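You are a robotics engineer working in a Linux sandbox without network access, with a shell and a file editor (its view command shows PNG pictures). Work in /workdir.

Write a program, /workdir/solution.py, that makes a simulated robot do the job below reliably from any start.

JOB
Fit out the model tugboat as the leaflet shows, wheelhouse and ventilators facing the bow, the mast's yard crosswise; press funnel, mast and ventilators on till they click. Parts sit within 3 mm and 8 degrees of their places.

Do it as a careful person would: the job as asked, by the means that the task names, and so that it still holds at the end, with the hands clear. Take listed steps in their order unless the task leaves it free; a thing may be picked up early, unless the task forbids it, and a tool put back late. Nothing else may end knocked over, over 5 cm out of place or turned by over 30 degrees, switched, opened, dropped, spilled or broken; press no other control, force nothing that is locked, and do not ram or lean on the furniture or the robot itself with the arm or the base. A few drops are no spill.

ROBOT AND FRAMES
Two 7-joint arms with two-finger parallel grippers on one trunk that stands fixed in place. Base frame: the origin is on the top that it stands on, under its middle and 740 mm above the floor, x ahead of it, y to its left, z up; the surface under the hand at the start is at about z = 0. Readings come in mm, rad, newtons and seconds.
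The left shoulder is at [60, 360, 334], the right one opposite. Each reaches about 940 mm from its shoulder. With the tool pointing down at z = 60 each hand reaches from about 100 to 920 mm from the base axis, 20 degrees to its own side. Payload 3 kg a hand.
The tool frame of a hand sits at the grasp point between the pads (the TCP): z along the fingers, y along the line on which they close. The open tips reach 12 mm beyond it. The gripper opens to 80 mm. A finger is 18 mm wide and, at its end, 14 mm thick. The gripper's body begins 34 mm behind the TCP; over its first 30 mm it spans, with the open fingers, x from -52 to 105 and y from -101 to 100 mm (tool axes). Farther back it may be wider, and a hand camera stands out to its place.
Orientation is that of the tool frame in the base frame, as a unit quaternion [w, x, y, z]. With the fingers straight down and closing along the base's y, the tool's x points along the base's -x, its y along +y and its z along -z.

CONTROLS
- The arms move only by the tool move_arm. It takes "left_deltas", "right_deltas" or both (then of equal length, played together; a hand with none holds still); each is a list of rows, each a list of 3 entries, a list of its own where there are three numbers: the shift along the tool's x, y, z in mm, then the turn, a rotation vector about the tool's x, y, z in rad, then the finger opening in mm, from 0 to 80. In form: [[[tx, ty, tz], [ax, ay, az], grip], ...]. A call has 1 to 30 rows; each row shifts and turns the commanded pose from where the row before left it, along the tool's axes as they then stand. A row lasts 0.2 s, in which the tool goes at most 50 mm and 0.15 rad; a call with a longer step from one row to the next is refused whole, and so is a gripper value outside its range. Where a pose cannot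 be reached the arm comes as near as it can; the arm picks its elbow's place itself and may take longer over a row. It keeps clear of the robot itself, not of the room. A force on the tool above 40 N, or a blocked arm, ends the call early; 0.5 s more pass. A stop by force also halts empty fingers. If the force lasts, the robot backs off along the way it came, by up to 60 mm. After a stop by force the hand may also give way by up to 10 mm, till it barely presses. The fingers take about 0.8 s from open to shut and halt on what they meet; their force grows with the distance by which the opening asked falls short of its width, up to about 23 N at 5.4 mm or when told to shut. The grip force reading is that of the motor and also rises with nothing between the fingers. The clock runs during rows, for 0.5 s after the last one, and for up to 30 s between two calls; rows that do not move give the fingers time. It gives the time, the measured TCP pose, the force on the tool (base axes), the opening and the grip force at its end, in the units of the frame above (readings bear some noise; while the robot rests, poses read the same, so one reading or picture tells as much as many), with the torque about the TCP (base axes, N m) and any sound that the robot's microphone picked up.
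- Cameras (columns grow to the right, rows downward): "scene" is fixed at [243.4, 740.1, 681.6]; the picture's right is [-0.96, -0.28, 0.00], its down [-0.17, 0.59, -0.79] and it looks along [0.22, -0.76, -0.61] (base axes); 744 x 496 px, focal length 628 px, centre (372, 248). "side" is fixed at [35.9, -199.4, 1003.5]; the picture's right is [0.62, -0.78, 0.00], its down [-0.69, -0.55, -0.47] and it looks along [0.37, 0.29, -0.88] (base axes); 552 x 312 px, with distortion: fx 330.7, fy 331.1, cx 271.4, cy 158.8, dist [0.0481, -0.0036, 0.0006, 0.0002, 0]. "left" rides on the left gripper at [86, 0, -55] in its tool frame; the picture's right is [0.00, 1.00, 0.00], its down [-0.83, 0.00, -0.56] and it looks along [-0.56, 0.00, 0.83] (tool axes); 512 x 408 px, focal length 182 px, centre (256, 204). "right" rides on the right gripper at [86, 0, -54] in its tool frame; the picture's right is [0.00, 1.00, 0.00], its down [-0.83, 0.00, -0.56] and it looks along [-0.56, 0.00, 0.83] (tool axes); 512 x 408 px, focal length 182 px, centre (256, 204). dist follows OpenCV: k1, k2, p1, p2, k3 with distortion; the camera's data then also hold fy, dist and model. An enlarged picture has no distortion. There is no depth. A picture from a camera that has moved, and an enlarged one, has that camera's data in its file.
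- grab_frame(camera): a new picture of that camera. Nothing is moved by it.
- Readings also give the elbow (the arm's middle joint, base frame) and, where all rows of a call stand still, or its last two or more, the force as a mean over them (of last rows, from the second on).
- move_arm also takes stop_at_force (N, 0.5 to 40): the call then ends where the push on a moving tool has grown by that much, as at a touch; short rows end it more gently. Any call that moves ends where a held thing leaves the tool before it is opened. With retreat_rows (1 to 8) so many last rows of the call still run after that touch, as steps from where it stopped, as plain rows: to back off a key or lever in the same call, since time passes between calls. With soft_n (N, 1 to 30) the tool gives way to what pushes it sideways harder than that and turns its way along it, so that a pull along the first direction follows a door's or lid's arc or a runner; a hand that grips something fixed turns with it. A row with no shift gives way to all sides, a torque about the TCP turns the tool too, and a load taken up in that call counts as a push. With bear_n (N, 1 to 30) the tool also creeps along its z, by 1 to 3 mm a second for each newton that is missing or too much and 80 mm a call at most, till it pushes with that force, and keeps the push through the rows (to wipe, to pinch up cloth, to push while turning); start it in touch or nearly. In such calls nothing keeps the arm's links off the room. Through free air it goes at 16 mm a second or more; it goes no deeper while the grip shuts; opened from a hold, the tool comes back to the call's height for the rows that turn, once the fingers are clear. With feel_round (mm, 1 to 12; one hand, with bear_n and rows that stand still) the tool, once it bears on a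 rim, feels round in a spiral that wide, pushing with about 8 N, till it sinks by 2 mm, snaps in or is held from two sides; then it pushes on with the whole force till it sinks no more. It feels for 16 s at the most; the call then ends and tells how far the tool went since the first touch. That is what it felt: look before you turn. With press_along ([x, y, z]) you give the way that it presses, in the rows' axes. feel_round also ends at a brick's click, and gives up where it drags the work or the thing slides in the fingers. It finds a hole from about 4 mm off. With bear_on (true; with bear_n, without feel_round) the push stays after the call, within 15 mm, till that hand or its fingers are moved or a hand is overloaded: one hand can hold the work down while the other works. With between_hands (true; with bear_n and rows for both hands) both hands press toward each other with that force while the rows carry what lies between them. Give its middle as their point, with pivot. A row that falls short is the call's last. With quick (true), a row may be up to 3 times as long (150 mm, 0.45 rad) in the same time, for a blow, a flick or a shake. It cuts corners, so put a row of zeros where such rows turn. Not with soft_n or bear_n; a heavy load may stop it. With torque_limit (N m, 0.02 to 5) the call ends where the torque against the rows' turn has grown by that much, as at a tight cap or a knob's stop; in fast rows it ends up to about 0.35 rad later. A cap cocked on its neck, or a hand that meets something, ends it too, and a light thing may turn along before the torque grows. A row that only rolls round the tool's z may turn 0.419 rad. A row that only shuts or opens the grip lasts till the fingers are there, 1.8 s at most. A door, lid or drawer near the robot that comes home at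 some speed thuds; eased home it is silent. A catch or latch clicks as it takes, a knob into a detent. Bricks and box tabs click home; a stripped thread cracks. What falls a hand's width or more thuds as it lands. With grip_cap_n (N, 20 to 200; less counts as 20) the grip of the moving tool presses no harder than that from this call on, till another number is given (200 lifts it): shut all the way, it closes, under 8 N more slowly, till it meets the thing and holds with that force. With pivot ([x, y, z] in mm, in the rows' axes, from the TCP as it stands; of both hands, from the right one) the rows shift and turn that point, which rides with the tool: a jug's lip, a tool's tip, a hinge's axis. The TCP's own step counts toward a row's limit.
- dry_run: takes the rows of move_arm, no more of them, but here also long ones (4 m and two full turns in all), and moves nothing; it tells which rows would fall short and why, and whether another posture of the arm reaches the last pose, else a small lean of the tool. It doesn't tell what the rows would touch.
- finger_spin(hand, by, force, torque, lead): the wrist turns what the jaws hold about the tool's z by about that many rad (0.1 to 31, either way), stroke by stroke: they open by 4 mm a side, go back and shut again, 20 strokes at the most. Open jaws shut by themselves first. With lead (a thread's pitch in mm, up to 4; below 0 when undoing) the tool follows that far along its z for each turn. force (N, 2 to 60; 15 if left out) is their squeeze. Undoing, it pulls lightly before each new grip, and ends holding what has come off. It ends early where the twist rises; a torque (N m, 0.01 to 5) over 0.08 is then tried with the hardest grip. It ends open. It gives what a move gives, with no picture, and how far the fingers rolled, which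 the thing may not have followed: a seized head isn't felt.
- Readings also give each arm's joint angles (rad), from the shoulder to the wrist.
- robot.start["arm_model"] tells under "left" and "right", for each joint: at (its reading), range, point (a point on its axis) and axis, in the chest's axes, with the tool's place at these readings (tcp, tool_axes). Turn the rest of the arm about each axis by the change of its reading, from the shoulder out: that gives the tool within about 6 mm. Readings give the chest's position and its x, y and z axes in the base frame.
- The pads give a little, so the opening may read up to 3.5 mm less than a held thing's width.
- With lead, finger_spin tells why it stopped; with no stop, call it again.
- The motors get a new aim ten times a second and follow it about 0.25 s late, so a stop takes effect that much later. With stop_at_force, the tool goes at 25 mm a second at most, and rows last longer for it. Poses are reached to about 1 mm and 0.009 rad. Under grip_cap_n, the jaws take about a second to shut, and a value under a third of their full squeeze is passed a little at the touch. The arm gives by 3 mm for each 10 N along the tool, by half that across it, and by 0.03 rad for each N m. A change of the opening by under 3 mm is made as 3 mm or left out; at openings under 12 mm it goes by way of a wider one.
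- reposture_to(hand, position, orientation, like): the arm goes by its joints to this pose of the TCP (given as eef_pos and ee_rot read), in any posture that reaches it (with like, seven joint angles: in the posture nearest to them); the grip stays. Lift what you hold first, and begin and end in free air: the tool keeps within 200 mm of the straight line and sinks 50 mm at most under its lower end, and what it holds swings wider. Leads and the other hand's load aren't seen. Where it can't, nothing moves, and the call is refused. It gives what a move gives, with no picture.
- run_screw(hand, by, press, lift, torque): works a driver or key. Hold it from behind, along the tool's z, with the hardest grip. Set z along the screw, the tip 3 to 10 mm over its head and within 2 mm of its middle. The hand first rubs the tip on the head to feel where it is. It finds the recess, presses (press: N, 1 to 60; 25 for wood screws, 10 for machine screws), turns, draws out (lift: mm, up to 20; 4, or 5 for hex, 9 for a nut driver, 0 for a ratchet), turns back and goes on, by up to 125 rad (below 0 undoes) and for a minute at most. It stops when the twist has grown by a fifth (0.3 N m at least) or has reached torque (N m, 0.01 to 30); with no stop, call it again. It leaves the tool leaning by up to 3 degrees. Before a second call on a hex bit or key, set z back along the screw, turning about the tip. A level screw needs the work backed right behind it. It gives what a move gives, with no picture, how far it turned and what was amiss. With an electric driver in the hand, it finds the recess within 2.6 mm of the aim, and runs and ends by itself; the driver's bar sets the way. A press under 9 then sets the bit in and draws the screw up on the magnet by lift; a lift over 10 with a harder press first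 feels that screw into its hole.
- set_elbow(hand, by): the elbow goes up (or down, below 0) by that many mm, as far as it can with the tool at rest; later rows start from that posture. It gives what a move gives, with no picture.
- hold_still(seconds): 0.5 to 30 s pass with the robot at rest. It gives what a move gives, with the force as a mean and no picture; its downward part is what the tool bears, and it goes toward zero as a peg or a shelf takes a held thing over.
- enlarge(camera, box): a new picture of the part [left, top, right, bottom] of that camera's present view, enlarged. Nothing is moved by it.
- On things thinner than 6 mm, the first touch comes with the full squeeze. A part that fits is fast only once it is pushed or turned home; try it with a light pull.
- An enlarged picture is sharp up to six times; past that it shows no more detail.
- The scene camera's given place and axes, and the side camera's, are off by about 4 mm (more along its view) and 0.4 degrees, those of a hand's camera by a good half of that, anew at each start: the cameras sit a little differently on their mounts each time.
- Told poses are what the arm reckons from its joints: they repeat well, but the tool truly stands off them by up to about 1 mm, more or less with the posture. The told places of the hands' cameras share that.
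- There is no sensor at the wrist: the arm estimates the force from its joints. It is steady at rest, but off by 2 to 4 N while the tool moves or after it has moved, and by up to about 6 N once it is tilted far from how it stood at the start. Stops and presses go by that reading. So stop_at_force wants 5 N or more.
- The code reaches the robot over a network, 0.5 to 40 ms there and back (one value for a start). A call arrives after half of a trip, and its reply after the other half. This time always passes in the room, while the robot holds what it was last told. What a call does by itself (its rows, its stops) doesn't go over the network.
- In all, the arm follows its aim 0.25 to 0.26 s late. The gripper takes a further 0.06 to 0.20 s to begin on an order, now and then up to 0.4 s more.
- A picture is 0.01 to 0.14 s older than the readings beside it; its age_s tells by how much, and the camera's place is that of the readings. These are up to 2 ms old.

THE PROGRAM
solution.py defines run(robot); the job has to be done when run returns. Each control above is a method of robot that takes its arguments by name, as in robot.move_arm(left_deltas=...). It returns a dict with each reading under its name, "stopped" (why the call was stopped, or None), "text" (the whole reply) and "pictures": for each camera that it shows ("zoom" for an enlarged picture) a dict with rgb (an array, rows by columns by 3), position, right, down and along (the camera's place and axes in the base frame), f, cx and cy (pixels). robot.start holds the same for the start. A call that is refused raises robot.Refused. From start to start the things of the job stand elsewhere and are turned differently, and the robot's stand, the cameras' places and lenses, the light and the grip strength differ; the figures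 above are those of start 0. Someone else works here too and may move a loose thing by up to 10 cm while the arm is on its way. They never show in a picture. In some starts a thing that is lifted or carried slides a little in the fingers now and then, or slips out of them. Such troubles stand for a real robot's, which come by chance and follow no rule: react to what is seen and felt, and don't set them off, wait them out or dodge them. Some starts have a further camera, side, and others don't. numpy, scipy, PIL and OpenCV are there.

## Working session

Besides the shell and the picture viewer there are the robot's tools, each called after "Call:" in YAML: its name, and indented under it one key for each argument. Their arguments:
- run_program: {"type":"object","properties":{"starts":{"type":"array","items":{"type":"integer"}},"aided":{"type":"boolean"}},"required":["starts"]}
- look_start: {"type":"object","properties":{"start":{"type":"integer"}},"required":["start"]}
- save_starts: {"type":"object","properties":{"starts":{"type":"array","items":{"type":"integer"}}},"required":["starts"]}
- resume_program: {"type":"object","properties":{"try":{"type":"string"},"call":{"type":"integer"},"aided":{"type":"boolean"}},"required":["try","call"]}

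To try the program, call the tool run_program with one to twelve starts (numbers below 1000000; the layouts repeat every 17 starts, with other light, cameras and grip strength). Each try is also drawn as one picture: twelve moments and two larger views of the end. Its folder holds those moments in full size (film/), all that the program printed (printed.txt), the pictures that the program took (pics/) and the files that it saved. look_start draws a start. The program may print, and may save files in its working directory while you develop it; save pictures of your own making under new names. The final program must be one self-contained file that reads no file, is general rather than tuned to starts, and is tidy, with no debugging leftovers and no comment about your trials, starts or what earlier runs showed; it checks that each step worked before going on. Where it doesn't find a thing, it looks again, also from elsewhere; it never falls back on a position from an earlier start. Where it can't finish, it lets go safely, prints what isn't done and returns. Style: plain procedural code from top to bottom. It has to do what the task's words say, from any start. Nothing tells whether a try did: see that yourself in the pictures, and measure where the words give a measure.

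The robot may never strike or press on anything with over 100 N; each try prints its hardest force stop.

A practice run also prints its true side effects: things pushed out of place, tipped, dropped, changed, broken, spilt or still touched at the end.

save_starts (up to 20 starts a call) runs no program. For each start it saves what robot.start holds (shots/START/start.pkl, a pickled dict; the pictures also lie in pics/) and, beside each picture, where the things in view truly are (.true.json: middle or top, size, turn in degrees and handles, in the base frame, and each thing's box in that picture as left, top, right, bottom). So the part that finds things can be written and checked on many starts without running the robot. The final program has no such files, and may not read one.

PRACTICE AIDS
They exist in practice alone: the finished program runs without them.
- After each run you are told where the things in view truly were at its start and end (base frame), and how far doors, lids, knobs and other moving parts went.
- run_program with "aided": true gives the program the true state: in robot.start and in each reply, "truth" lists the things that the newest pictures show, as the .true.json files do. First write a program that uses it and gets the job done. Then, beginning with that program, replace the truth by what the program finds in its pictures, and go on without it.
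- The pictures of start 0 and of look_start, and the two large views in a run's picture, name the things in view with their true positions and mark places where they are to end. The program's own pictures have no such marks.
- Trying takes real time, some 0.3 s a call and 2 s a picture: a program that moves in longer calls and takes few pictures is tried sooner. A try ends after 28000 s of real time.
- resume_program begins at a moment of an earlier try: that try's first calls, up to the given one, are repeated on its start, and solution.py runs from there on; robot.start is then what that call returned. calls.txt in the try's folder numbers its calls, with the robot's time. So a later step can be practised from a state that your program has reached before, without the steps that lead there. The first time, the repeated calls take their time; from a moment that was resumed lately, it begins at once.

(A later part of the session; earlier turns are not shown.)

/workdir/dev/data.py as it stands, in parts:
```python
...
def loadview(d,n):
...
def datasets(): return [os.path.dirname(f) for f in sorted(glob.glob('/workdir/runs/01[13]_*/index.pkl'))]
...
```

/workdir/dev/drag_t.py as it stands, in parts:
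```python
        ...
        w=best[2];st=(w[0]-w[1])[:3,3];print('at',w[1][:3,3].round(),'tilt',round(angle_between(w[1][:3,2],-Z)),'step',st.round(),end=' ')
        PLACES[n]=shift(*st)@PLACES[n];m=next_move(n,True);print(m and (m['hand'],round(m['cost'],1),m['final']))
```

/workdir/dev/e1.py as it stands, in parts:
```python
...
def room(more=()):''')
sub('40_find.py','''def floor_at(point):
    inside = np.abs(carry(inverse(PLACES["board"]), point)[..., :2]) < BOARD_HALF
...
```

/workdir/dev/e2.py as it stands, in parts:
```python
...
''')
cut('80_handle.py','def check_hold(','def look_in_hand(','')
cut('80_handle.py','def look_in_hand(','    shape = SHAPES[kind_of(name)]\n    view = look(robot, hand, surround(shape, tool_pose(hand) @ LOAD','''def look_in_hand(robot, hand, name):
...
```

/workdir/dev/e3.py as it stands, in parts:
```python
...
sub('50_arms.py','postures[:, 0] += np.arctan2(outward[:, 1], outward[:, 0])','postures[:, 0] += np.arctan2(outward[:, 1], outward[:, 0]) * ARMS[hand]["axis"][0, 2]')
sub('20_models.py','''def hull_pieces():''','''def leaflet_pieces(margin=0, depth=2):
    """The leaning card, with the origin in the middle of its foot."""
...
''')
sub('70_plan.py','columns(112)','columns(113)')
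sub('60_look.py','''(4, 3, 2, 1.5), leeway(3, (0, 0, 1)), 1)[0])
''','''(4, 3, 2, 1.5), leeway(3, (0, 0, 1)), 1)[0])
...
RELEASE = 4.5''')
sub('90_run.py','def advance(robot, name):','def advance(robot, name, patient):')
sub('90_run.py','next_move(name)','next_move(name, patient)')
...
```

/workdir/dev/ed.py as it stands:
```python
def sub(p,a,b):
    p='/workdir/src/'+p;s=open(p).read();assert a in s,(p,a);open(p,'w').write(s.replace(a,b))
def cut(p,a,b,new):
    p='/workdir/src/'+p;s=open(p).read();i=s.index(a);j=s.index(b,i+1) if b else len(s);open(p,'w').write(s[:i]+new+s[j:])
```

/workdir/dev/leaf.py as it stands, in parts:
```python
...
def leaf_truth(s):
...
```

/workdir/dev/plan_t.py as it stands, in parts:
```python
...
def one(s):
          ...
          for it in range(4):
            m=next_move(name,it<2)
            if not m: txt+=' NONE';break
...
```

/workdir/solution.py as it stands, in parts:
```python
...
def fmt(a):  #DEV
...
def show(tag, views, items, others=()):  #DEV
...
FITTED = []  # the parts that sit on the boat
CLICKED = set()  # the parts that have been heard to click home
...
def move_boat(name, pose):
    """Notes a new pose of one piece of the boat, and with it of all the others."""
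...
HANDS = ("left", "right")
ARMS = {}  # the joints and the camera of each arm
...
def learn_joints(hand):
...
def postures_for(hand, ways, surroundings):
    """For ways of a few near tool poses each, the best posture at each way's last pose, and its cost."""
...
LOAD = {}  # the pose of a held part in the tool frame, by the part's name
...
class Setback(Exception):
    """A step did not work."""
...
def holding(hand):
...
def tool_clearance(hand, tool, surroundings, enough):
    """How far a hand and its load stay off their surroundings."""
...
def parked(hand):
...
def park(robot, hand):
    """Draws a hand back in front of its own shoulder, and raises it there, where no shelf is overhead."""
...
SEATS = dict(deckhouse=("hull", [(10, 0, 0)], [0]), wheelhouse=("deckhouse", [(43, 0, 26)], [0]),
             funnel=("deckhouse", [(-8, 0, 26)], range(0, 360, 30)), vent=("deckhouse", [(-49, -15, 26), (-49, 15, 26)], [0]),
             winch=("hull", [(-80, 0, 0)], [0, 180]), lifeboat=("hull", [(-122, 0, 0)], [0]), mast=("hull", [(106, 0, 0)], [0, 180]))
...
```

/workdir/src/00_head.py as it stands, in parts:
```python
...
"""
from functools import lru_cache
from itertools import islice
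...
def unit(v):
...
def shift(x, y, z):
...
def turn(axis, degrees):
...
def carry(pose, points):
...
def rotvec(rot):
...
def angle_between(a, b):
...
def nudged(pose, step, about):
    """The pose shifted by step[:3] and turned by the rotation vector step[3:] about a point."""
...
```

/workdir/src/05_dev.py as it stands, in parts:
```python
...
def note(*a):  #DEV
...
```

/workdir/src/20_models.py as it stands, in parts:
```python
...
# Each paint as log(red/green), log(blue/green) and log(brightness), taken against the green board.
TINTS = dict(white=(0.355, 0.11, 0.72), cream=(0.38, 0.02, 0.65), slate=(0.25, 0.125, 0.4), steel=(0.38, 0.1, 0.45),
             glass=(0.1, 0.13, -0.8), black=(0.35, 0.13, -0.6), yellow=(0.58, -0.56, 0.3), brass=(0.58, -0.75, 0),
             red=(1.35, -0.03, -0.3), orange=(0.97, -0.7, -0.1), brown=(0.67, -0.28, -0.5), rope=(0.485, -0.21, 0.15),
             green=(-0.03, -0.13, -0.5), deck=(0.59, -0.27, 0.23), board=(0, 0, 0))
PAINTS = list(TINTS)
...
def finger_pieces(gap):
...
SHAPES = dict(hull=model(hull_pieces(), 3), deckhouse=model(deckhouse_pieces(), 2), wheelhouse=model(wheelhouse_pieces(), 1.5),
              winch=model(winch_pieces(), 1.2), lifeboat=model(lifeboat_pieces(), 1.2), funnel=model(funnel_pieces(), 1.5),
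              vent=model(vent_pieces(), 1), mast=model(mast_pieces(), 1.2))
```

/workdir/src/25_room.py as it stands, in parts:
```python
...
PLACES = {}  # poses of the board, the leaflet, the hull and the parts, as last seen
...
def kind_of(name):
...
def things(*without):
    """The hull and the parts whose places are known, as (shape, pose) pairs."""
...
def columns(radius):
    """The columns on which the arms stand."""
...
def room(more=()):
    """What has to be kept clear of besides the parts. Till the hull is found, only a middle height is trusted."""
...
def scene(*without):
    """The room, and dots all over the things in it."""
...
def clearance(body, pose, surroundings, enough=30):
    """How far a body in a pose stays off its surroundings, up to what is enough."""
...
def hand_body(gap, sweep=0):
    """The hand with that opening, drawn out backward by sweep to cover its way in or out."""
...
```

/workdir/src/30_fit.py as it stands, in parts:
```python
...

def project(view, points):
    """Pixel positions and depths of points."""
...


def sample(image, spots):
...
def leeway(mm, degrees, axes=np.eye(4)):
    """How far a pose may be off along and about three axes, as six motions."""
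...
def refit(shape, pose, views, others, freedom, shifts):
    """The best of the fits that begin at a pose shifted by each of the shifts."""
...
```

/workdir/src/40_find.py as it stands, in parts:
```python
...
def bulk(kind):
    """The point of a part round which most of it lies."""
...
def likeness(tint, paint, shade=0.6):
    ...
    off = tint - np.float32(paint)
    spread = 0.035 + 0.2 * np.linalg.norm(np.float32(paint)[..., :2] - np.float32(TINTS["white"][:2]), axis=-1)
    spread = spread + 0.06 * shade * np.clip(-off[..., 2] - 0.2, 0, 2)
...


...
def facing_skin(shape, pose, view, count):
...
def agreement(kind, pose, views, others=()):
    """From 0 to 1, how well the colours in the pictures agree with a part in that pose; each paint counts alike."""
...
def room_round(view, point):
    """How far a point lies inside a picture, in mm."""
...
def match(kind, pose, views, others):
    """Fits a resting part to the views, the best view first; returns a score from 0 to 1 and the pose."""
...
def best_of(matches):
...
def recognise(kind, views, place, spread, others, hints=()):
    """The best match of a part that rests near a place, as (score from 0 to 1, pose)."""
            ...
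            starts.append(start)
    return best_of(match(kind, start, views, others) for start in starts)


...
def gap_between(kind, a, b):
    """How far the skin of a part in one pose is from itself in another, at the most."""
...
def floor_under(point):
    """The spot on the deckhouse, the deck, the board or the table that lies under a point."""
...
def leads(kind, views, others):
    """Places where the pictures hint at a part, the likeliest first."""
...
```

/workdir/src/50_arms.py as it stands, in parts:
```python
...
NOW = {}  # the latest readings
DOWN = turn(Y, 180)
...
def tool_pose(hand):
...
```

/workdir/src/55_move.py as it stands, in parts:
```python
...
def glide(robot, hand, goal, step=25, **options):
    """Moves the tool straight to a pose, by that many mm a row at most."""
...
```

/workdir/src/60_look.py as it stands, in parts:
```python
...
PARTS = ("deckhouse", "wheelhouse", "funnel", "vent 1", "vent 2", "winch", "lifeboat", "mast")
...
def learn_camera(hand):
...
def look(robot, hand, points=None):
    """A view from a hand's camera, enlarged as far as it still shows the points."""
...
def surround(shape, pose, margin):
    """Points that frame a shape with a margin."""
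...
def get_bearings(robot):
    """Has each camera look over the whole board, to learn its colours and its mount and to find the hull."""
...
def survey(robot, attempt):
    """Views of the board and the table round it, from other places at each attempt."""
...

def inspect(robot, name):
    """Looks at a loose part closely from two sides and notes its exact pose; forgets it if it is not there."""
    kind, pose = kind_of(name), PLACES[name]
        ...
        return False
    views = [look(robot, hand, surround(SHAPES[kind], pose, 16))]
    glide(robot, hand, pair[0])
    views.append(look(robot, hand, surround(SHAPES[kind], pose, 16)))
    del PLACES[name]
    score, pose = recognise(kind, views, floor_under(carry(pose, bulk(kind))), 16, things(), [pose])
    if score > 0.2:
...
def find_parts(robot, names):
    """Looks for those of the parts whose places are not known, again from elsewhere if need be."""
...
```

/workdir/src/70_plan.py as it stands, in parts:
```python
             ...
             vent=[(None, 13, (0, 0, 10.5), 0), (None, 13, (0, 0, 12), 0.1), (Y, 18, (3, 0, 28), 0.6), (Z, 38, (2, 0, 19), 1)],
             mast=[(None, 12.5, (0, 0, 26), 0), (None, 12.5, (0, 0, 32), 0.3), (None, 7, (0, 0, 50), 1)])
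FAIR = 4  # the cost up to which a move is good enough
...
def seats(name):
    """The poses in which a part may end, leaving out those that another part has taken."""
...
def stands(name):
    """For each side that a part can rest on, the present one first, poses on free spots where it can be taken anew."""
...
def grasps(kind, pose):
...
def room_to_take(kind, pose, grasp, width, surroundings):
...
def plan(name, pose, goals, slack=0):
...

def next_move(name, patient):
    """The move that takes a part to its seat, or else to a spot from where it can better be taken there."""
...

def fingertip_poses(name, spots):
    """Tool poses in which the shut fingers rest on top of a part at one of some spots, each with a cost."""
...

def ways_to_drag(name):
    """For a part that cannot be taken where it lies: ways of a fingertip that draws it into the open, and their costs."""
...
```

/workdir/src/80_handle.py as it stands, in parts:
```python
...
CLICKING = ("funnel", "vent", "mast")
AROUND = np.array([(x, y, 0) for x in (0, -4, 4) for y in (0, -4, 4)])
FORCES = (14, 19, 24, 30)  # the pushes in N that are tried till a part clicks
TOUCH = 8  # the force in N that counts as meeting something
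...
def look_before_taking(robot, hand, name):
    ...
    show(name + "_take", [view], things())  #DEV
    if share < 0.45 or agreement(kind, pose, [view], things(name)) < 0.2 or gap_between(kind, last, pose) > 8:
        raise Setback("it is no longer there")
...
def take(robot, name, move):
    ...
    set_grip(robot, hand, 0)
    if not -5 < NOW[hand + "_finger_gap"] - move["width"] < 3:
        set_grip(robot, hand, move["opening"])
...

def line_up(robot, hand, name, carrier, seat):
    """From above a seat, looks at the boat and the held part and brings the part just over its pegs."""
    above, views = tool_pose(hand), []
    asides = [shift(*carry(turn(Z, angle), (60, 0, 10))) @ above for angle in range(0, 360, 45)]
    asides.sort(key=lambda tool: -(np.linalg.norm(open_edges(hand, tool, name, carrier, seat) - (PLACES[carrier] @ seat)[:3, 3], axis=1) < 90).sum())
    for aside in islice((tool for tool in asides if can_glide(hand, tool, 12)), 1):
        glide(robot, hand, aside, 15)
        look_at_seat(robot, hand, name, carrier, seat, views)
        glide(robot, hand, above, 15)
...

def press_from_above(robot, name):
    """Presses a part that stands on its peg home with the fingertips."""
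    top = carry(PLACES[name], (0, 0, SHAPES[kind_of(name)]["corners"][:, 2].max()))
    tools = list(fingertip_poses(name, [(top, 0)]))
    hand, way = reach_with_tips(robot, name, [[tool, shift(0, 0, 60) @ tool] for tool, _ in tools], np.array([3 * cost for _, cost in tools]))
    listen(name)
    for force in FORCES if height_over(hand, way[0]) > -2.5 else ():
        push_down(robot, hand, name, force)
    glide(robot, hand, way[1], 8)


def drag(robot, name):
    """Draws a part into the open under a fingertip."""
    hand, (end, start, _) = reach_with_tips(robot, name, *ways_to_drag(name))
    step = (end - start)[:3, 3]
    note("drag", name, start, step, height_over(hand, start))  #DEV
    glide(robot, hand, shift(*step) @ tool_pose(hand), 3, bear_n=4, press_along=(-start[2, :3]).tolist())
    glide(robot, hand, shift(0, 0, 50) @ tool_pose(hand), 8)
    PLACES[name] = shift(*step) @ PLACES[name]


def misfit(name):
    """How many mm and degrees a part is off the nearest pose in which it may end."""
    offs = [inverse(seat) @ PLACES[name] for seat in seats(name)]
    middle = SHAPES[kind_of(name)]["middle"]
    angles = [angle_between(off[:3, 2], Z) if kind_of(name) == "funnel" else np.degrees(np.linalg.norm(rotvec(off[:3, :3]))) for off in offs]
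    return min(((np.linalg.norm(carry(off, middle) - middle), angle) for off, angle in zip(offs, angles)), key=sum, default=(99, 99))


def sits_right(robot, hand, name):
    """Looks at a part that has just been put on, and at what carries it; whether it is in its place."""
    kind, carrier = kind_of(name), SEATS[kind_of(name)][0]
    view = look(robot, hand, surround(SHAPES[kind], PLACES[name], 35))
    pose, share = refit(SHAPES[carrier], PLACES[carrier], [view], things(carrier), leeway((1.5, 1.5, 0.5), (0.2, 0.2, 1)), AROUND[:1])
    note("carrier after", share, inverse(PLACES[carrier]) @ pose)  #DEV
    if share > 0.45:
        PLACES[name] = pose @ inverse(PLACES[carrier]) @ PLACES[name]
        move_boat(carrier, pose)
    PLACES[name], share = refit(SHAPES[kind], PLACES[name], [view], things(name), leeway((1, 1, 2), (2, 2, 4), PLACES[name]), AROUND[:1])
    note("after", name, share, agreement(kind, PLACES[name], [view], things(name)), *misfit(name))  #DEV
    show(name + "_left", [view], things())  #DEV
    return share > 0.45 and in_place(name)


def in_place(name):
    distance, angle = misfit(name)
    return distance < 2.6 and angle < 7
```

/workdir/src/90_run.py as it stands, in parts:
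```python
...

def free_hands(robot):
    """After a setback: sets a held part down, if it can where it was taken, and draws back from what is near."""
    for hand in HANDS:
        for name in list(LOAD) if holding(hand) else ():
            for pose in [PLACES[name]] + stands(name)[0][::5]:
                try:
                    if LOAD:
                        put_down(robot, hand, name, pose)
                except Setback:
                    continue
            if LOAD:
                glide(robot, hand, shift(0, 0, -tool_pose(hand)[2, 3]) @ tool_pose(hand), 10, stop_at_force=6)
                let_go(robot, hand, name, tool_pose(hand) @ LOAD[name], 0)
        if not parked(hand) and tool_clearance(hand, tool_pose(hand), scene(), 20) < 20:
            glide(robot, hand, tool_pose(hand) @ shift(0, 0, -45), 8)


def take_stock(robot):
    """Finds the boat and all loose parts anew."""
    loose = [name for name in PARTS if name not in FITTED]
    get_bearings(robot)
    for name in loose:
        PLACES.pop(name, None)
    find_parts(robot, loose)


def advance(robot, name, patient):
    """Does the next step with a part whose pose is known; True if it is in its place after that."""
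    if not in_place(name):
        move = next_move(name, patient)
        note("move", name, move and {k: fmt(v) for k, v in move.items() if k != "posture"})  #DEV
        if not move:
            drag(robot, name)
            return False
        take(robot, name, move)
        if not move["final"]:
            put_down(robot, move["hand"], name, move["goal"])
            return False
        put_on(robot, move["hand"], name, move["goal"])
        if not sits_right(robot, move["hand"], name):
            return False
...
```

View /tmp/m.png

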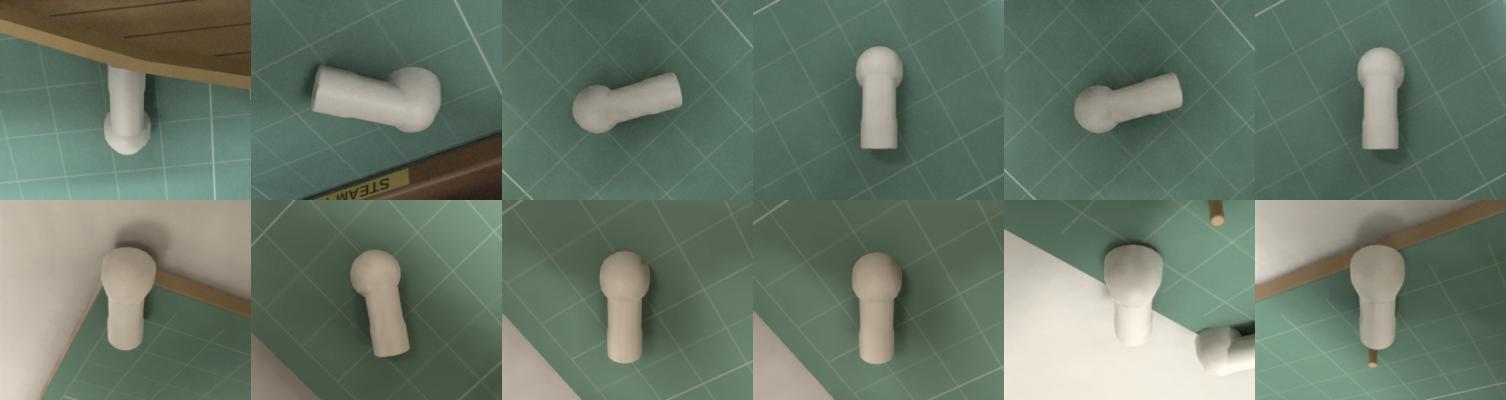

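```bash
cd /workdir/dev && export OMP_NUM_THREADS=1 OPENBLAS_NUM_THREADS=1 && cat close.py det.py | cut -c1-220
```

```text
from data import *
from multiprocessing import Pool
import time
cv2.setNumThreads(1)
def err(k,p,t):
    yaw=np.degrees(np.arctan2(p[1,0],p[0,0]));tilt=angle_between(p[:3,2],Z);e=carry(p,SHAPES[k]['middle'])-t['centre']
    dy=abs((yaw-t['yaw'])%360-180)
    if k=='winch': dy=min(dy,180-dy)
    return e,tilt-t['tilt'],0 if k in('vent','mast','funnel') else dy
def one(d):
    I=pickle.load(open(d+'/index.pkl','rb'));PLACES.clear();PLACES.update(I['places']);R=[];rng=np.random.default_rng(1)
    for k,c,a,b in I['close']:
        t=[t for t in I['truth'] if np.allclose(t['centre'],c)][0]
        V=[loadview(d,a),loadview(d,b)];p=np.r_[c[:2]+rng.normal(size=2)*2,floor_under(c)[2]];t0=time.time()
        s,P=recognise(k,V,p,14 if k!='mast' else 36,things());s,P=polish(k,P,V,things())
        R.append((d,a,b,k,s,P,err(k,P,t),time.time()-t0))
    return R
if __name__=='__main__':
    R=sum(Pool(2).map(one,datasets(),1),[]);pickle.dump(R,open('close.pkl','wb'))
    for kind in SIGNS:
        Q=[r for r in R if r[3]==kind]
        print(kind,'min',sorted(round(r[4],2) for r in Q)[:3],'t%.1f'%np.mean([r[7] for r in Q]),'rms',np.sqrt(np.mean([r[6][0]**2 for r in Q],0)).round(1),[(r[0][-2:],round(r[4],2),r[6][0].round(),round(r[6][1]),round(r
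from close import *
CL=pickle.load(open('close.pkl','rb'))
def one(d):
    I=pickle.load(open(d+'/index.pkl','rb'));PLACES.clear();PLACES.update(I['places']);V=[loadview(d,n) for n in I['survey']];out=[];t0=time.time();T=list(I['truth']);ims=[]
    for name in sorted(PARTS,key=lambda n:list(SIGNS).index(kind_of(n))):
        k=kind_of(name);M=SHAPES[k];r='X'
        for i,P in enumerate(islice(search(k,V,things()),4)):
            c=carry(P,M['middle']);hit=[t for t in T if KIND[t['name']]==k and np.linalg.norm((c-t['centre'])[:2])<14]
            if hit:
                T.remove(hit[0]);cl=[x for x in CL if x[0]==d and x[3]==k and np.linalg.norm(carry(x[5],M['middle'])-hit[0]['centre'])<9]
                PLACES[name]=cl[0][5] if cl else P;r=str(i);break
            v=max(V,key=lambda v:v['f']/project(v,c)[1]*min(1,room_round(v,c)/M['radius']));ims.append(label(cut_out(v,M,P,c),d[-2:]+k))
        if r=='X' and not any(KIND[t['name']]==k for t in T): r='-'
        out.append(r)
    for t in T:
        c=np.array(t['centre']);v=max(V,key=lambda v:v['f']/project(v,c)[1]*min(1,room_round(v,c)/30));ims.append(label(cut_out(v,SHAPES['vent'],None,c),d[-2:]+'MISS'))
    return '%s:%s %.0fs'%(d[-2:],''.join(out),time.time()-t0),ims
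def cut_out(v,M,P,c):
    im=overlay(v,[(M,P)],h=408);s,dp=project(v,c);h=int((M['radius']+20)*v['f']/dp);im=np.pad(im,((300,300),(300,300),(0,0)));x,y=np.clip(s.astype(int),0,(511,407))+300
    return cv2.resize(im[y-h:y+h,x-h:x+h],(140,140))
if __name__=='__main__':
    R=Pool(2).map(one,datasets(),1);print('  '.join(r[0] for r in R));tile(sum((r[1] for r in R),[])[:50],10,'/tmp/m.png')
```

```bash
cd /workdir/dev && export OMP_NUM_THREADS=1 OPENBLAS_NUM_THREADS=1 && cat > vt2.py <<'E'
from data import *
R=pickle.load(open('close.pkl','rb'));S={}
for d,a,b,k,s,P,e,t in R:
    for n in (a,b):
        v=loadview(d,n);sh=SHAPES[k];sk=facing_skin(sh,P,v,200)
        if not len(sk): continue
        seen=sample(v['tint'],project(v,carry(P,sh['skin'][sk]))[0]);pa=sh['paint'][sk]
        for p in np.unique(pa):
            if (pa==p).sum()>8: S.setdefault((k,PAINTS[p]),[]).append(np.median(seen[pa==p],0))
for k,v in sorted(S.items()): print(k,len(v),TINTS[k[1]],' '.join('%.2f/%.2f/%.2f'%tuple(c) for c in np.quantile(v,(.1,.5,.9),axis=0).T))
E
python vt2.py
```

```text
('deckhouse', 'brown') 5 (0.67, -0.28, -0.5) 0.54/0.55/0.66 -0.29/-0.25/-0.11 -0.92/-0.81/-0.43
('deckhouse', 'glass') 3 (0.1, 0.13, -0.8) 0.35/0.37/0.38 -0.16/-0.10/-0.08 -0.81/-0.76/-0.39
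('deckhouse', 'slate') 26 (0.25, 0.125, 0.4) 0.25/0.26/0.28 0.07/0.11/0.13 -0.27/-0.02/0.44
('deckhouse', 'white') 26 (0.355, 0.11, 0.72) 0.34/0.35/0.37 0.05/0.08/0.11 0.18/0.43/0.82
('funnel', 'black') 26 (0.35, 0.13, -0.6) 0.33/0.35/0.37 0.12/0.15/0.17 -0.99/-0.72/-0.42
('funnel', 'red') 26 (1.35, -0.03, -0.3) 1.36/1.39/1.43 -0.06/-0.02/0.00 -0.63/-0.41/-0.08
('funnel', 'yellow') 26 (0.58, -0.56, 0.3) 0.55/0.58/0.60 -0.62/-0.58/-0.56 -0.03/0.20/0.48
('lifeboat', 'brown') 10 (0.67, -0.28, -0.5) 0.58/0.69/0.75 -0.40/-0.28/-0.26 -1.69/-1.11/-0.22
('lifeboat', 'cream') 26 (0.38, 0.02, 0.65) 0.36/0.38/0.41 -0.03/0.01/0.04 0.26/0.55/0.76
('lifeboat', 'orange') 2 (0.97, -0.7, -0.1) 0.97/0.97/0.98 -0.73/-0.73/-0.73 -0.01/0.00/0.01
('mast', 'brown') 24 (0.67, -0.28, -0.5) 0.71/0.76/0.78 -0.37/-0.32/-0.24 -0.66/-0.38/-0.17
('mast', 'white') 24 (0.355, 0.11, 0.72) 0.34/0.35/0.39 0.03/0.08/0.11 0.17/0.56/0.78
('vent', 'black') 7 (0.35, 0.13, -0.6) 0.34/0.37/0.39 0.01/0.04/0.09 -0.70/-0.63/0.11
('vent', 'red') 4 (1.35, -0.03, -0.3) 1.16/1.35/1.42 -0.04/-0.02/0.01 -0.82/-0.56/-0.29
('vent', 'white') 52 (0.355, 0.11, 0.72) 0.35/0.36/0.39 0.04/0.07/0.11 0.24/0.61/0.89
('wheelhouse', 'brass') 26 (0.58, -0.75, 0) 0.57/0.60/0.62 -0.92/-0.85/-0.75 -0.40/-0.21/-0.00
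('wheelhouse', 'brown') 7 (0.67, -0.28, -0.5) 0.65/0.71/0.74 -0.41/-0.34/-0.29 -1.41/-1.01/-0.79
('wheelhouse', 'glass') 6 (0.1, 0.13, -0.8) -0.02/0.01/0.05 0.15/0.19/0.27 -1.35/-1.01/-0.62
('wheelhouse', 'white') 26 (0.355, 0.11, 0.72) 0.34/0.36/0.39 0.03/0.09/0.12 0.14/0.66/0.89
('winch', 'green') 26 (-0.03, -0.13, -0.5) -0.10/-0.01/0.06 -0.24/-0.14/-0.02 -0.98/-0.53/-0.20
('winch', 'rope') 26 (0.485, -0.21, 0.15) 0.47/0.49/0.52 -0.28/-0.22/-0.20 -0.21/0.01/0.31
```

```bash
cd /workdir && export OMP_NUM_THREADS=1 OPENBLAS_NUM_THREADS=1 && python - <<'E'
import sys; sys.path.insert(0,'dev')
from ed import *
sub('20_models.py','white=(0.355, 0.11, 0.72)','white=(0.36, 0.09, 0.68)')
sub('40_find.py','spread = 0.035 + 0.2 *','spread = 0.01 + 0.042 * shade + 0.2 *')
sub('40_find.py','''    return best_of(match(kind, start, views, others) for start in starts)''','''    return best_of(match(kind, start, views, others) for start in starts if views)''')
sub('70_plan.py','''mast=[(None, 12.5, (0, 0, 26), 0), (None, 12.5, (0, 0, 32), 0.3), (None, 7, (0, 0, 50), 1)])''',
'''mast=[(None, 12.5, (0, 0, 26), 0), (None, 12.5, (0, 0, 32), 0.3), (None, 7, (0, 0, 50), 1), (None, 6, (0, 0, 76), 5)])''')
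cut('70_plan.py','def next_move','def fingertip_poses','''def next_move(name, attempt):
    """The move that takes a part to its seat, or else to a spot from where it can better be taken there."""
    kind, pose = kind_of(name), PLACES[name]
    direct = plan(name, pose, seats(name))
    if direct and direct["cost"] < FAIR + 1 + 2 * attempt:
        return dict(direct, final=True)
    options, groups = [(direct["cost"], dict(direct, final=True))] if direct else [], stands(name)
    for goals in groups[attempt % len(groups):] + groups[:attempt % len(groups)]:
        for _ in range(5):
            move = plan(name, pose, goals, 3)
            if not move:
                break
            onward = plan(name, move["goal"], seats(name))
            turned = angle_between(move["goal"][2, :3], pose[2, :3]) > 45
            moved = np.linalg.norm(carry(move["goal"], bulk(kind)) - carry(pose, bulk(kind))) > 40
            if onward or turned or moved:
                options.append((max(move["cost"], onward["cost"]) + 1.5 if onward else 100 - turned, dict(move, final=False)))
            if onward and onward["cost"] < FAIR:
                return min(options, key=first_of)[1]
            goals = [goal for goal in goals if gap_between(kind, goal, move["goal"]) > SHAPES[kind]["radius"] / 2]
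    return min(options, key=first_of, default=(0, None))[1]


''')
cut('70_plan.py','def fingertip_poses',None,'''def fingertip_poses(spot):
    """Tool poses in which the shut fingers rest on a spot, each with a cost."""
    tips, surroundings = np.concatenate([points for _, points in finger_pieces(0)]), (room(columns(113)), scene()[1])
    for tilt in (0, 20, -20, 40):
        for heading in range(0, 360, 30):
            rot = turn(Z, heading) @ turn(Y, tilt) @ DOWN
            points = carry(rot, tips)
            tool = shift(*spot - points[points[:, 2] < points[:, 2].min() + 0.5].mean(0)) @ rot
            if clearance(hand_body(0), shift(0, 0, 2.5) @ tool, surroundings, 2) > 1.5:
                yield tool, abs(tilt) / 30


def pushed(kind, pose, contact, step):
    """The poses that a part slides through as a finger that touches it at a point goes on by a step."""
    for point in contact + np.outer(np.arange(6) / 6, step):
        lever = (point - carry(pose, bulk(kind))) * (1, 1, 0)
        spin = np.cross(lever, step / 6) / (lever @ lever + SHAPES[kind]["radius"] ** 2 / 4)
        pose = nudged(pose, np.r_[step / 6, spin], point)
        yield pose


def ways_to_push(name):
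    """For a part that cannot be taken where it lies: ways of the fingertips that push it into the open, and their costs."""
    kind, pose = kind_of(name), PLACES[name]
    shape, surroundings = SHAPES[kind], (room(columns(113)), scene(name)[1])
    skin, pushes, ways, costs = carry(pose, shape["skin"]), [], [], []
    for along, across in (turn(Z, angle)[:3, :2].T for angle in range(0, 360, 30)):
        for lane in np.quantile(skin @ across, (0.1, 0.5, 0.9)):
            contact = min(skin[np.abs(skin @ across - lane) < 9], key=lambda point: point @ along, default=skin[0])
            for length in (20, 40, 70):
                path = list(pushed(kind, pose, contact, length * along))
                if all(clearance(shape, shift(0, 0, 3) @ place, surroundings, 1) > 0 for place in path):
                    count = sum(room_to_take(kind, path[-1], depths[3], width, surroundings)[1] > 1
                                for _, width, depths in list(grasps(kind, path[-1]))[::7])
                    pushes.append((20 / (count + 1) + length / 70, floor_under(contact - 18 * along), (length + 7) * along))
    for cost, spot, step in sorted(pushes, key=first_of):
        for tool, lean in fingertip_poses(spot) if len(ways) < 200 else ():
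            if all(clearance(hand_body(0), shift(*part * step + 2.5 * Z) @ tool, surroundings, 2) > 1.5 for part in (0.25, 0.5, 0.75, 1)):
                ways.append([shift(*step) @ tool, tool, shift(0, 0, 60) @ tool])
                costs.append(cost + lean)
    return ways, np.array(costs)
''')
cut('80_handle.py','def press_from_above','def misfit','''def press_from_above(robot, name):
    """Presses a part that stands on its peg home with the fingertips."""
    tools = list(fingertip_poses(carry(PLACES[name], (0, 0, SHAPES[kind_of(name)]["corners"][:, 2].max()))))
    hand, way = reach_with_tips(robot, name, [[tool, shift(0, 0, 60) @ tool] for tool, _ in tools], np.array([3 * cost for _, cost in tools]))
    listen(name)
    for force in FORCES if height_over(hand, way[0]) > -2.5 else ():
        push_down(robot, hand, name, force)
    glide(robot, hand, way[1], 8)


def push_aside(robot, name):
    """Pushes a part into the open with the fingertips just above the ground."""
    hand, (end, start, _) = reach_with_tips(robot, name, *ways_to_push(name))
    step = (end - start)[:3, 3]
    note("push", name, start, step, height_over(hand, start))  #DEV
    if height_over(hand, start) < 3:
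        glide(robot, hand, shift(0, 0, 3) @ tool_pose(hand))
        glide(robot, hand, shift(*step) @ tool_pose(hand), 3, stop_at_force=TOUCH)
        glide(robot, hand, shift(*-5 * unit(step)) @ tool_pose(hand))
        PLACES[name] = shift(*0.6 * step) @ PLACES[name]
    glide(robot, hand, shift(0, 0, 60) @ tool_pose(hand), 8)


''')
sub('90_run.py','drag(robot, name)','push_aside(robot, name)')
sub('80_handle.py','if not -5 < NOW[hand + "_finger_gap"] - move["width"] < 3:','if not -5 < NOW[hand + "_finger_gap"] - move["width"] < 7:')
sub('80_handle.py','''    if share < 0.45 or agreement(kind, pose, [view], things(name)) < 0.2 or gap_between(kind, last, pose) > 8:''',
'''    if share < (0.45 if agreement(kind, pose, [view], things(name)) > 0.2 else 0.7) or gap_between(kind, last, pose) > 8:''')
E
sed -i 's/next_move(name,it<2)/next_move(name,it)/' dev/plan_t.py; sed -i 's/ways_to_drag/ways_to_push/; s/next_move(n,True)/next_move(n,1)/' dev/drag_t.py; cd dev; (python close.py | cut -c1-200; python det.py) 2>&1 | tail -12
```

```text
deckhouse min [np.float64(0.65), np.float64(0.67), np.float64(0.68)] t2.3 rms [1.3 1.1 0.4] []
funnel min [np.float64(0.72), np.float64(0.76), np.float64(0.78)] t1.9 rms [1.  0.9 0.2] []
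wheelhouse min [np.float64(0.56), np.float64(0.58), np.float64(0.59)] t1.5 rms [1.4 0.9 0.3] []
lifeboat min [np.float64(0.7), np.float64(0.72), np.float64(0.72)] t1.2 rms [1.5 1.4 0.4] [('18', np.float64(0.72), array([-0.,  4., -0.]), 0, 0), ('25', np.float64(0.81), array([1., 0., 0.]), 3, 0), 
winch min [np.float64(0.58), np.float64(0.59), np.float64(0.6)] t1.3 rms [1.2 1.1 0.3] []
mast min [np.float64(0.57), np.float64(0.59), np.float64(0.64)] t2.4 rms [1.6 1.2 0.5] [('29', np.float64(0.59), array([2., 3., 1.]), 0, 0)]
vent min [np.float64(0.53), np.float64(0.59), np.float64(0.63)] t0.9 rms [1.2 0.9 0.4] []
17:00000000 109s  18:00000000 45s  22:00000000 83s  23:00000000 91s  24:00000000 86s  25:00000000 95s  27:0000X000 40s  19:00000000 39s  20:00000000 75s  21:00000001 58s  29:00000000 39s  30:00000001 59s  33:00000000 13s
```

View /tmp/m.png

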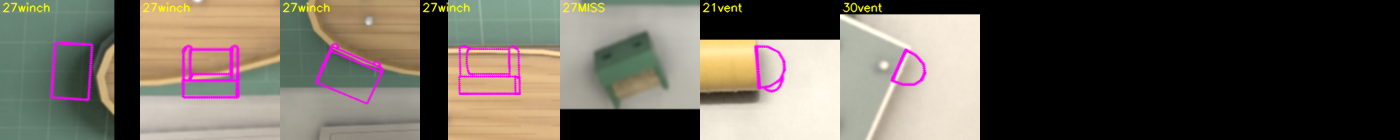

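```bash
cd /workdir/dev && export OMP_NUM_THREADS=1 OPENBLAS_NUM_THREADS=1 && sed -i 's/^def upto.*/&/' why.py && python drag_t.py "2:vent 2" "2:vent 1" "5:mast" "12:mast" "9:vent 1" "9:vent 2" 2>&1 | cut -c1-200
```

```text
2:vent 2 111 12s (np.float64(8.421029419801695), 'right') at [273.  21.  22.] tilt 40 step [ 0. 27.  0.] ('right', np.float64(6.9), True)
2:vent 1 76 13s (np.float64(8.433131761848898), 'right') at [281.  19.  22.] tilt 40 step [  0. -27.   0.] None
5:mast 108 18s (np.float64(4.973357705747015), 'right') at [ 224. -392.   22.] tilt 40 step [ 38. -67.   0.] ('left', np.float64(6.0), True)
12:mast 222 14s (np.float64(2.338312613098038), 'left') at [ 122. -191.   21.] tilt 0 step [-23.  41.   0.] ('left', np.float64(2.6), True)
9:vent 1 18 13s (np.float64(21.777303298867032), 'left') at [258. -28.  22.] tilt 40 step [14. 23.  0.] None
9:vent 2 201 6s (np.float64(3.2546935812370448), 'right') at [185. 227.  21.] tilt 0 step [-41. -24.   0.] None
```

```bash
cd /workdir/dev && export OMP_NUM_THREADS=1 OPENBLAS_NUM_THREADS=1 && cat > t3.py <<'E'
from close import *
d=[d for d in datasets() if d.endswith('27')][0]
I=pickle.load(open(d+'/index.pkl','rb'));PLACES.update(I['places']);V=[loadview(d,n) for n in I['survey']]
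t=[t for t in I['truth'] if 'winch' in t['name']][0];print(t['centre'],PLACES['board'][:3,3],[x[4] for x in pickle.load(open('close.pkl','rb')) if x[0]==d and x[3]=='winch'])
L=leads('winch',V,things());print([int(np.linalg.norm((l-t['centre'])[:2])) for l in L])
print([(int(room_round(v,np.array(t['centre']))),tuple(v['size'])) for v in V])
print(recognise('winch',V,floor_under(np.array(t['centre'])),16,things())[0])
for v in V:
    s=project(v,np.array(t['centre']))[0].astype(int)
    if room_round(v,np.array(t['centre']))>0: print(v['free'][s[1],s[0]],v['odd'][s[1],s[0]],v['tint'][s[1],s[0]])
E
python t3.py
```

```text
[534.0, -255.0, 11.0] [355.5   -8.31   0.  ] [np.float64(0.7714882710171663)]
[135, 142, 304, 153, 291, 472, 369, 496, 488, 401, 284, 344, 454, 268, 508, 498, 347, 397, 98, 433, 351, 479, 486, 520, 156, 491, 397, 259, 25, 412, 476, 274]
[(21, (np.int64(512), np.int64(408))), (-202, (np.int64(512), np.int64(408))), (12, (np.int64(512), np.int64(408))), (21, (np.int64(512), np.int64(408))), (-200, (np.int64(512), np.int64(408))), (0, (np.int64(512), np.int64(408))), (-278, (np.int64(512), np.int64(408))), (-352, (np.int64(512), np.int64(408))), (-359, (np.int64(512), np.int64(408))), (-97, (np.int64(512), np.int64(408))), (-203, (np.int64(512), np.int64(408))), (-177, (np.int64(512), np.int64(408)))]
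0.6918562409018991
False 1.0 [-0.13 -0.16 -0.31]
False 1.0 [-0.12 -0.15 -0.41]
False 1.0 [ 0.07 -0.17 -0.5 ]
False 1.0 [ 0.04 -0.15 -0.52]
```

```bash
cd /workdir && export OMP_NUM_THREADS=1 OPENBLAS_NUM_THREADS=1 && python - <<'E'
import sys; sys.path.insert(0,'dev')
from ed import *
sub('00_head.py','from functools import lru_cache','from contextlib import suppress\nfrom functools import lru_cache')
cut('80_handle.py','def misfit',None,'')
sub('80_handle.py','''        line_up(robot, hand, name, carrier, seat)
        goal = PLACES[carrier] @ seat
        height = (goal @ inverse(LOAD[name]))[2, 3]
        if press_on(robot, hand, name, goal):
            return let_go(robot, hand, name, goal, height)
''','''        line_up(robot, hand, name, carrier, seat)
        goal = PLACES[carrier] @ seat
        tool = goal @ inverse(LOAD[name])
        if clearance(hand_body(round(NOW[hand + "_finger_gap"])), tool, scene(name)) < -1.5:
            raise Setback("it has slid too far in the fingers")
        if press_on(robot, hand, name, goal):
            return let_go(robot, hand, name, goal, tool[2, 3])
''')
sub('60_look.py','''def inspect(robot, name):
    """Looks at a loose part closely from two sides and notes its exact pose; forgets it if it is not there."""''','''def misfit(name):
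    """How many mm and degrees a part is off the nearest pose in which it may end."""
    offs = [inverse(seat) @ PLACES[name] for seat in seats(name)]
    middle = SHAPES[kind_of(name)]["middle"]
    angles = [angle_between(off[:3, 2], Z) if kind_of(name) == "funnel" else np.degrees(np.linalg.norm(rotvec(off[:3, :3]))) for off in offs]
    return min(((np.linalg.norm(carry(off, middle) - middle), angle) for off, angle in zip(offs, angles)), key=sum, default=(99, 99))


def in_place(name):
    distance, angle = misfit(name)
    return distance < 2.6 and angle < 7


def sits_right(name, views):
    """Measures a part that has been put on against what carries it; whether it is in its place."""
    kind, carrier = kind_of(name), SEATS[kind_of(name)][0]
    pose, share = refit(SHAPES[carrier], PLACES[carrier], views, things(carrier), leeway((1.5, 1.5, 0.7), (0.2, 0.2, 1)), AROUND)
    note("carrier after", share, inverse(PLACES[carrier]) @ pose)  #DEV
    if share > 0.45:
        PLACES[name] = pose @ inverse(PLACES[carrier]) @ PLACES[name]
        move_boat(carrier, pose)
    PLACES[name], share = refit(SHAPES[kind], PLACES[name], views, things(name), leeway((1, 1, 2), (2, 2, 4), PLACES[name]), AROUND[:1])
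    note("after", name, share, agreement(kind, PLACES[name], views, things(name)), *misfit(name))  #DEV
    show(name + "_left", views, things())  #DEV
    return share > 0.45 and in_place(name)


def inspect(robot, name):
    """Looks at a part closely from two sides and notes its exact pose; forgets it if it is not there."""''')
sub('60_look.py','''    views = [look(robot, hand, surround(SHAPES[kind], pose, 16))]
    glide(robot, hand, pair[0])
    views.append(look(robot, hand, surround(SHAPES[kind], pose, 16)))
    del PLACES[name]
''','''    seated = SEATS[kind][0] in ["hull"] + FITTED and misfit(name)[0] < 6
    points = surround(SHAPES[kind], pose, 35 if seated else 16)
    views = [look(robot, hand, points)]
    glide(robot, hand, pair[0])
    views.append(look(robot, hand, points))
    if seated and sits_right(name, views):
        return True
    del PLACES[name]
''')
sub('80_handle.py','AROUND = np.array([(x, y, 0) for x in (0, -4, 4) for y in (0, -4, 4)])\n','')
sub('30_fit.py','def project(view','AROUND = np.array([(x, y, 0) for x in (0, -4, 4) for y in (0, -4, 4)])  # shifts from which a fit is begun\n\n\ndef project(view')
cut('90_run.py','def free_hands',None,'''def free_hands(robot):
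    """After a setback: sets a held part down, if it can where it was taken, and draws back from what is near."""
    for hand in HANDS:
        for name in list(LOAD) if holding(hand) else ():
            for pose in [PLACES[name]] + stands(name)[0][::5]:
                with suppress(Setback, robot.Refused):
                    if LOAD:
                        put_down(robot, hand, name, pose)
            with suppress(Setback):
                if LOAD:
                    glide(robot, hand, shift(0, 0, -tool_pose(hand)[2, 3]) @ tool_pose(hand), 10, stop_at_force=6)
                    let_go(robot, hand, name, tool_pose(hand) @ LOAD[name], 0)
        if not parked(hand) and tool_clearance(hand, tool_pose(hand), scene(), 20) < 20:
            glide(robot, hand, tool_pose(hand) @ shift(0, 0, -45), 8)


def take_stock(robot):
    """Finds the boat and all loose parts anew."""
    loose = [name for name in PARTS if name not in FITTED]
    get_bearings(robot)
    for name in loose:
        PLACES.pop(name, None)
    find_parts(robot, loose)


def make_room(robot, name):
    """For a part that cannot be taken where it lies: moves a loose neighbour away, or else pushes the part itself."""
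    near = cKDTree(carry(PLACES[name], SHAPES[kind_of(name)]["dots"]))
    for other in [other for other in PARTS if other in PLACES and other not in (name, *FITTED)]:
        if near.query(carry(PLACES[other], SHAPES[kind_of(other)]["dots"]))[0].min() < 35 and inspect(robot, other):
            move = plan(other, PLACES[other], stands(other)[0], 3)
            if move:
                take(robot, other, move)
                return put_down(robot, move["hand"], other, move["goal"])
    push_aside(robot, name)


def advance(robot, name, attempt):
    """Does the next step with a part whose pose is known; True if it is in its place after that."""
    if not in_place(name):
        move = next_move(name, attempt)
        note("move", name, move and {k: fmt(v) for k, v in move.items() if k != "posture"})  #DEV
        if not move:
            make_room(robot, name)
            return False
        take(robot, name, move)
        if not move["final"]:
            put_down(robot, move["hand"], name, move["goal"])
            return False
        put_on(robot, move["hand"], name, move["goal"])
        view = look(robot, move["hand"], surround(SHAPES[kind_of(name)], PLACES[name], 35))
        if not sits_right(name, [view]) and name not in CLICKED:
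            return False
    if kind_of(name) in CLICKING and name not in CLICKED:
        press_from_above(robot, name)
    return name in CLICKED or kind_of(name) not in CLICKING


def fit_part(robot, name):
    """Works at a part till it sits in its place, looking anew before each step."""
    setbacks = 0
    for attempt in range(12):
        try:
            if "hull" not in PLACES or setbacks == 3:
                setbacks = 0
                take_stock(robot)
            elif name in PLACES:
                inspect(robot, name)
            find_parts(robot, [name])
            if name not in PLACES or advance(robot, name, attempt):
                break
        except (Setback, robot.Refused) as setback:
            print(f"{name}: {setback}")
            note("SETBACK", name, setback)  #DEV
            setbacks += 1
            free_hands(robot)
    if name in CLICKED or (name in PLACES and in_place(name)):
        FITTED.append(name)


def run(robot):
    try: main(robot)  #DEV
    except Exception as e:  #DEV
        import traceback; note(traceback.format_exc()); print("CRASH", repr(e)[:80])  #DEV
def main(robot):  #DEV
    NOW.update(robot.start)
    for hand in HANDS:
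        ARMS[hand] = dict(learn_joints(hand), **learn_camera(hand), grip=80)
    for name in PARTS:
        if SEATS[kind_of(name)][0] in ["hull"] + FITTED:
            fit_part(robot, name)
    for name in ("wheelhouse", "winch", "lifeboat"):  # these only sit on their pegs, so see that they still do
        if name in FITTED:
            FITTED.remove(name)
            fit_part(robot, name)
    for hand in HANDS:
        park(robot, hand)
    undone = [f"{name} is not in its place" for name in PARTS if name not in FITTED or not in_place(name)]
    undone += [f"{name} was not heard to click" for name in FITTED if kind_of(name) in CLICKING and name not in CLICKED]
    print("Not done: " + "; ".join(undone) if undone else "The tugboat is fitted out.")
''')
E
./build.sh; python -m pyflakes solution.py 2>/dev/null | head
cat > dev/plan_t.py <<'E'
import sys,time
from lib import *
from multiprocessing import Pool
def setup(s):
    NOW.update(pickle.load(open(f'/workdir/shots/{s}/start.pkl','rb')))
    for h in HANDS: ARMS[h]=learn_joints(h)
    bx,by,_,_=survey(s);PLACES.clear()
    PLACES['board']=shift(bx,by,0);PLACES['hull']=shift(bx+55,by,76)@turn(Z,90);n=0
    import leaf;PLACES['leaflet']=leaf.leaf_truth(s)@shift(-96,0,0)
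    for s_,k,p,sc,e in pickle.load(open('/workdir/dev/poses.pkl','rb')):
        if s_!=s: continue
        if k=='vent': n+=1;k=f'vent {n}'
        if np.linalg.norm(e[:2])<8: PLACES[k]=p
def room_for(name,done):
    near=cKDTree(carry(PLACES[name],SHAPES[kind_of(name)]['dots']))
    for o in [o for o in PARTS if o in PLACES and o not in (name,*done)]:
        if near.query(carry(PLACES[o],SHAPES[kind_of(o)]['dots']))[0].min()<35:
            m=plan(o,PLACES[o],stands(o)[0],3)
            if m: PLACES[o]=m['goal'];return ' away:'+o
    W,C=ways_to_push(name);best=(np.inf,)
    for h in HANDS if W else ():
        q,c=postures_for(h,W,scene());i=(c+C).argmin()
        if (c+C)[i]<best[0]: best=((c+C)[i],h,W[i])
    if len(best)<2: return ' STUCK'
    w=best[2];st=(w[0]-w[1])[:3,3];u=unit(st)
    PLACES[name]=list(pushed(kind_of(name),PLACES[name],carry(w[1],(0,0,12))+18*u,st-7*u))[-1];return ' push%.0f'%best[0]
def one(s):
    setup(s);out=[];done=[]
    for name in PARTS:
        t=time.time();txt='';m=None
        if name in PLACES:
          for it in range(6):
            m=next_move(name,it)
            if not m: txt+=room_for(name,done);continue
            T=m['goal']@m['grasp'];T0=PLACES[name]@m['grasp']
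            txt+=' %s%.0f%s'%(m['hand'][0],m['cost'],'' if m['final'] else '^' if m['goal'][2,3]>60 else '>')
            PLACES[name]=m['goal']
            if m['final']: break
        if not (m and m['final']): txt+=' FAIL';PLACES[name]=seats(name)[0]
        done.append(name);out.append('%s%s'%(name[:2],txt))
    return f'{s}: '+'; '.join(out)
if __name__=='__main__':
    for r in Pool(2).imap(one,[int(a) for a in sys.argv[1:]] or range(17)): print(r,flush=True)
E
cd dev && time python plan_t.py
```

```text
1717 solution.py
0: de r1; wh l0; fu l2; ve l2; ve r1> r3; wi l1; li l1; ma l2
1: de r3; wh l1; fu l2; ve r1> l3; ve l2; wi r2; li l1; ma l1> l3
2: de l1; wh l1; fu r4; ve push8 l2> r3; ve r1> r4; wi l2> l1; li l1; ma l3
3: de r2; wh l0; fu r2; ve l5^ l1; ve r1> r4; wi l0; li r2; ma l3
4: de r1; wh l0; fu l2; ve l1> r2; ve r1> r4; wi l1; li l1; ma l2
5: de r3; wh l1; fu r1> l3; ve r3; ve r3; wi l2> l1; li l2; ma push5 l6
6: de r1; wh l1; fu r2; ve r3^ l1; ve r2> r3; wi l1; li l4> l2; ma l3
7: de r1; wh r1; fu r1; ve r2; ve r3; wi l2> l1; li l2; ma l1> l3
8: de r1; wh l3; fu r3; ve r3; ve r2> l2; wi l1; li l1; ma r2
9: de r1; wh r0; fu r2; ve away:winch push8 r3> r3; ve push3 r2^ l1; wi l1; li l1; ma l4
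10: de r1; wh l1; fu r5; ve r2; ve r3; wi r1> l4; li l1; ma l4
11: de r1; wh r1; fu r3; ve l3; ve r2; wi l0; li l1; ma l2
12: de r1; wh l1; fu l3; ve r3; ve r2> r8^ l1; wi l3> l2; li l2; ma push2 l3
13: de r1; wh l0; fu r1> r4; ve r4; ve r3; wi l2> l1; li l1; ma l4
14: de r1; wh l1; fu r2; ve r2> r3; ve r3^ l1^ l1; wi l1; li l2; ma r3
15: de r1; wh r2; fu r2; ve r1> r3; ve r5; wi l2; li l1; ma l1> l4
16: de r2; wh l1; fu r2; ve r2; ve r1> r3; wi r1> r6; li l1; ma l4
real	5m29.509s
user	10m52.191s
sys	0m0.588s
```

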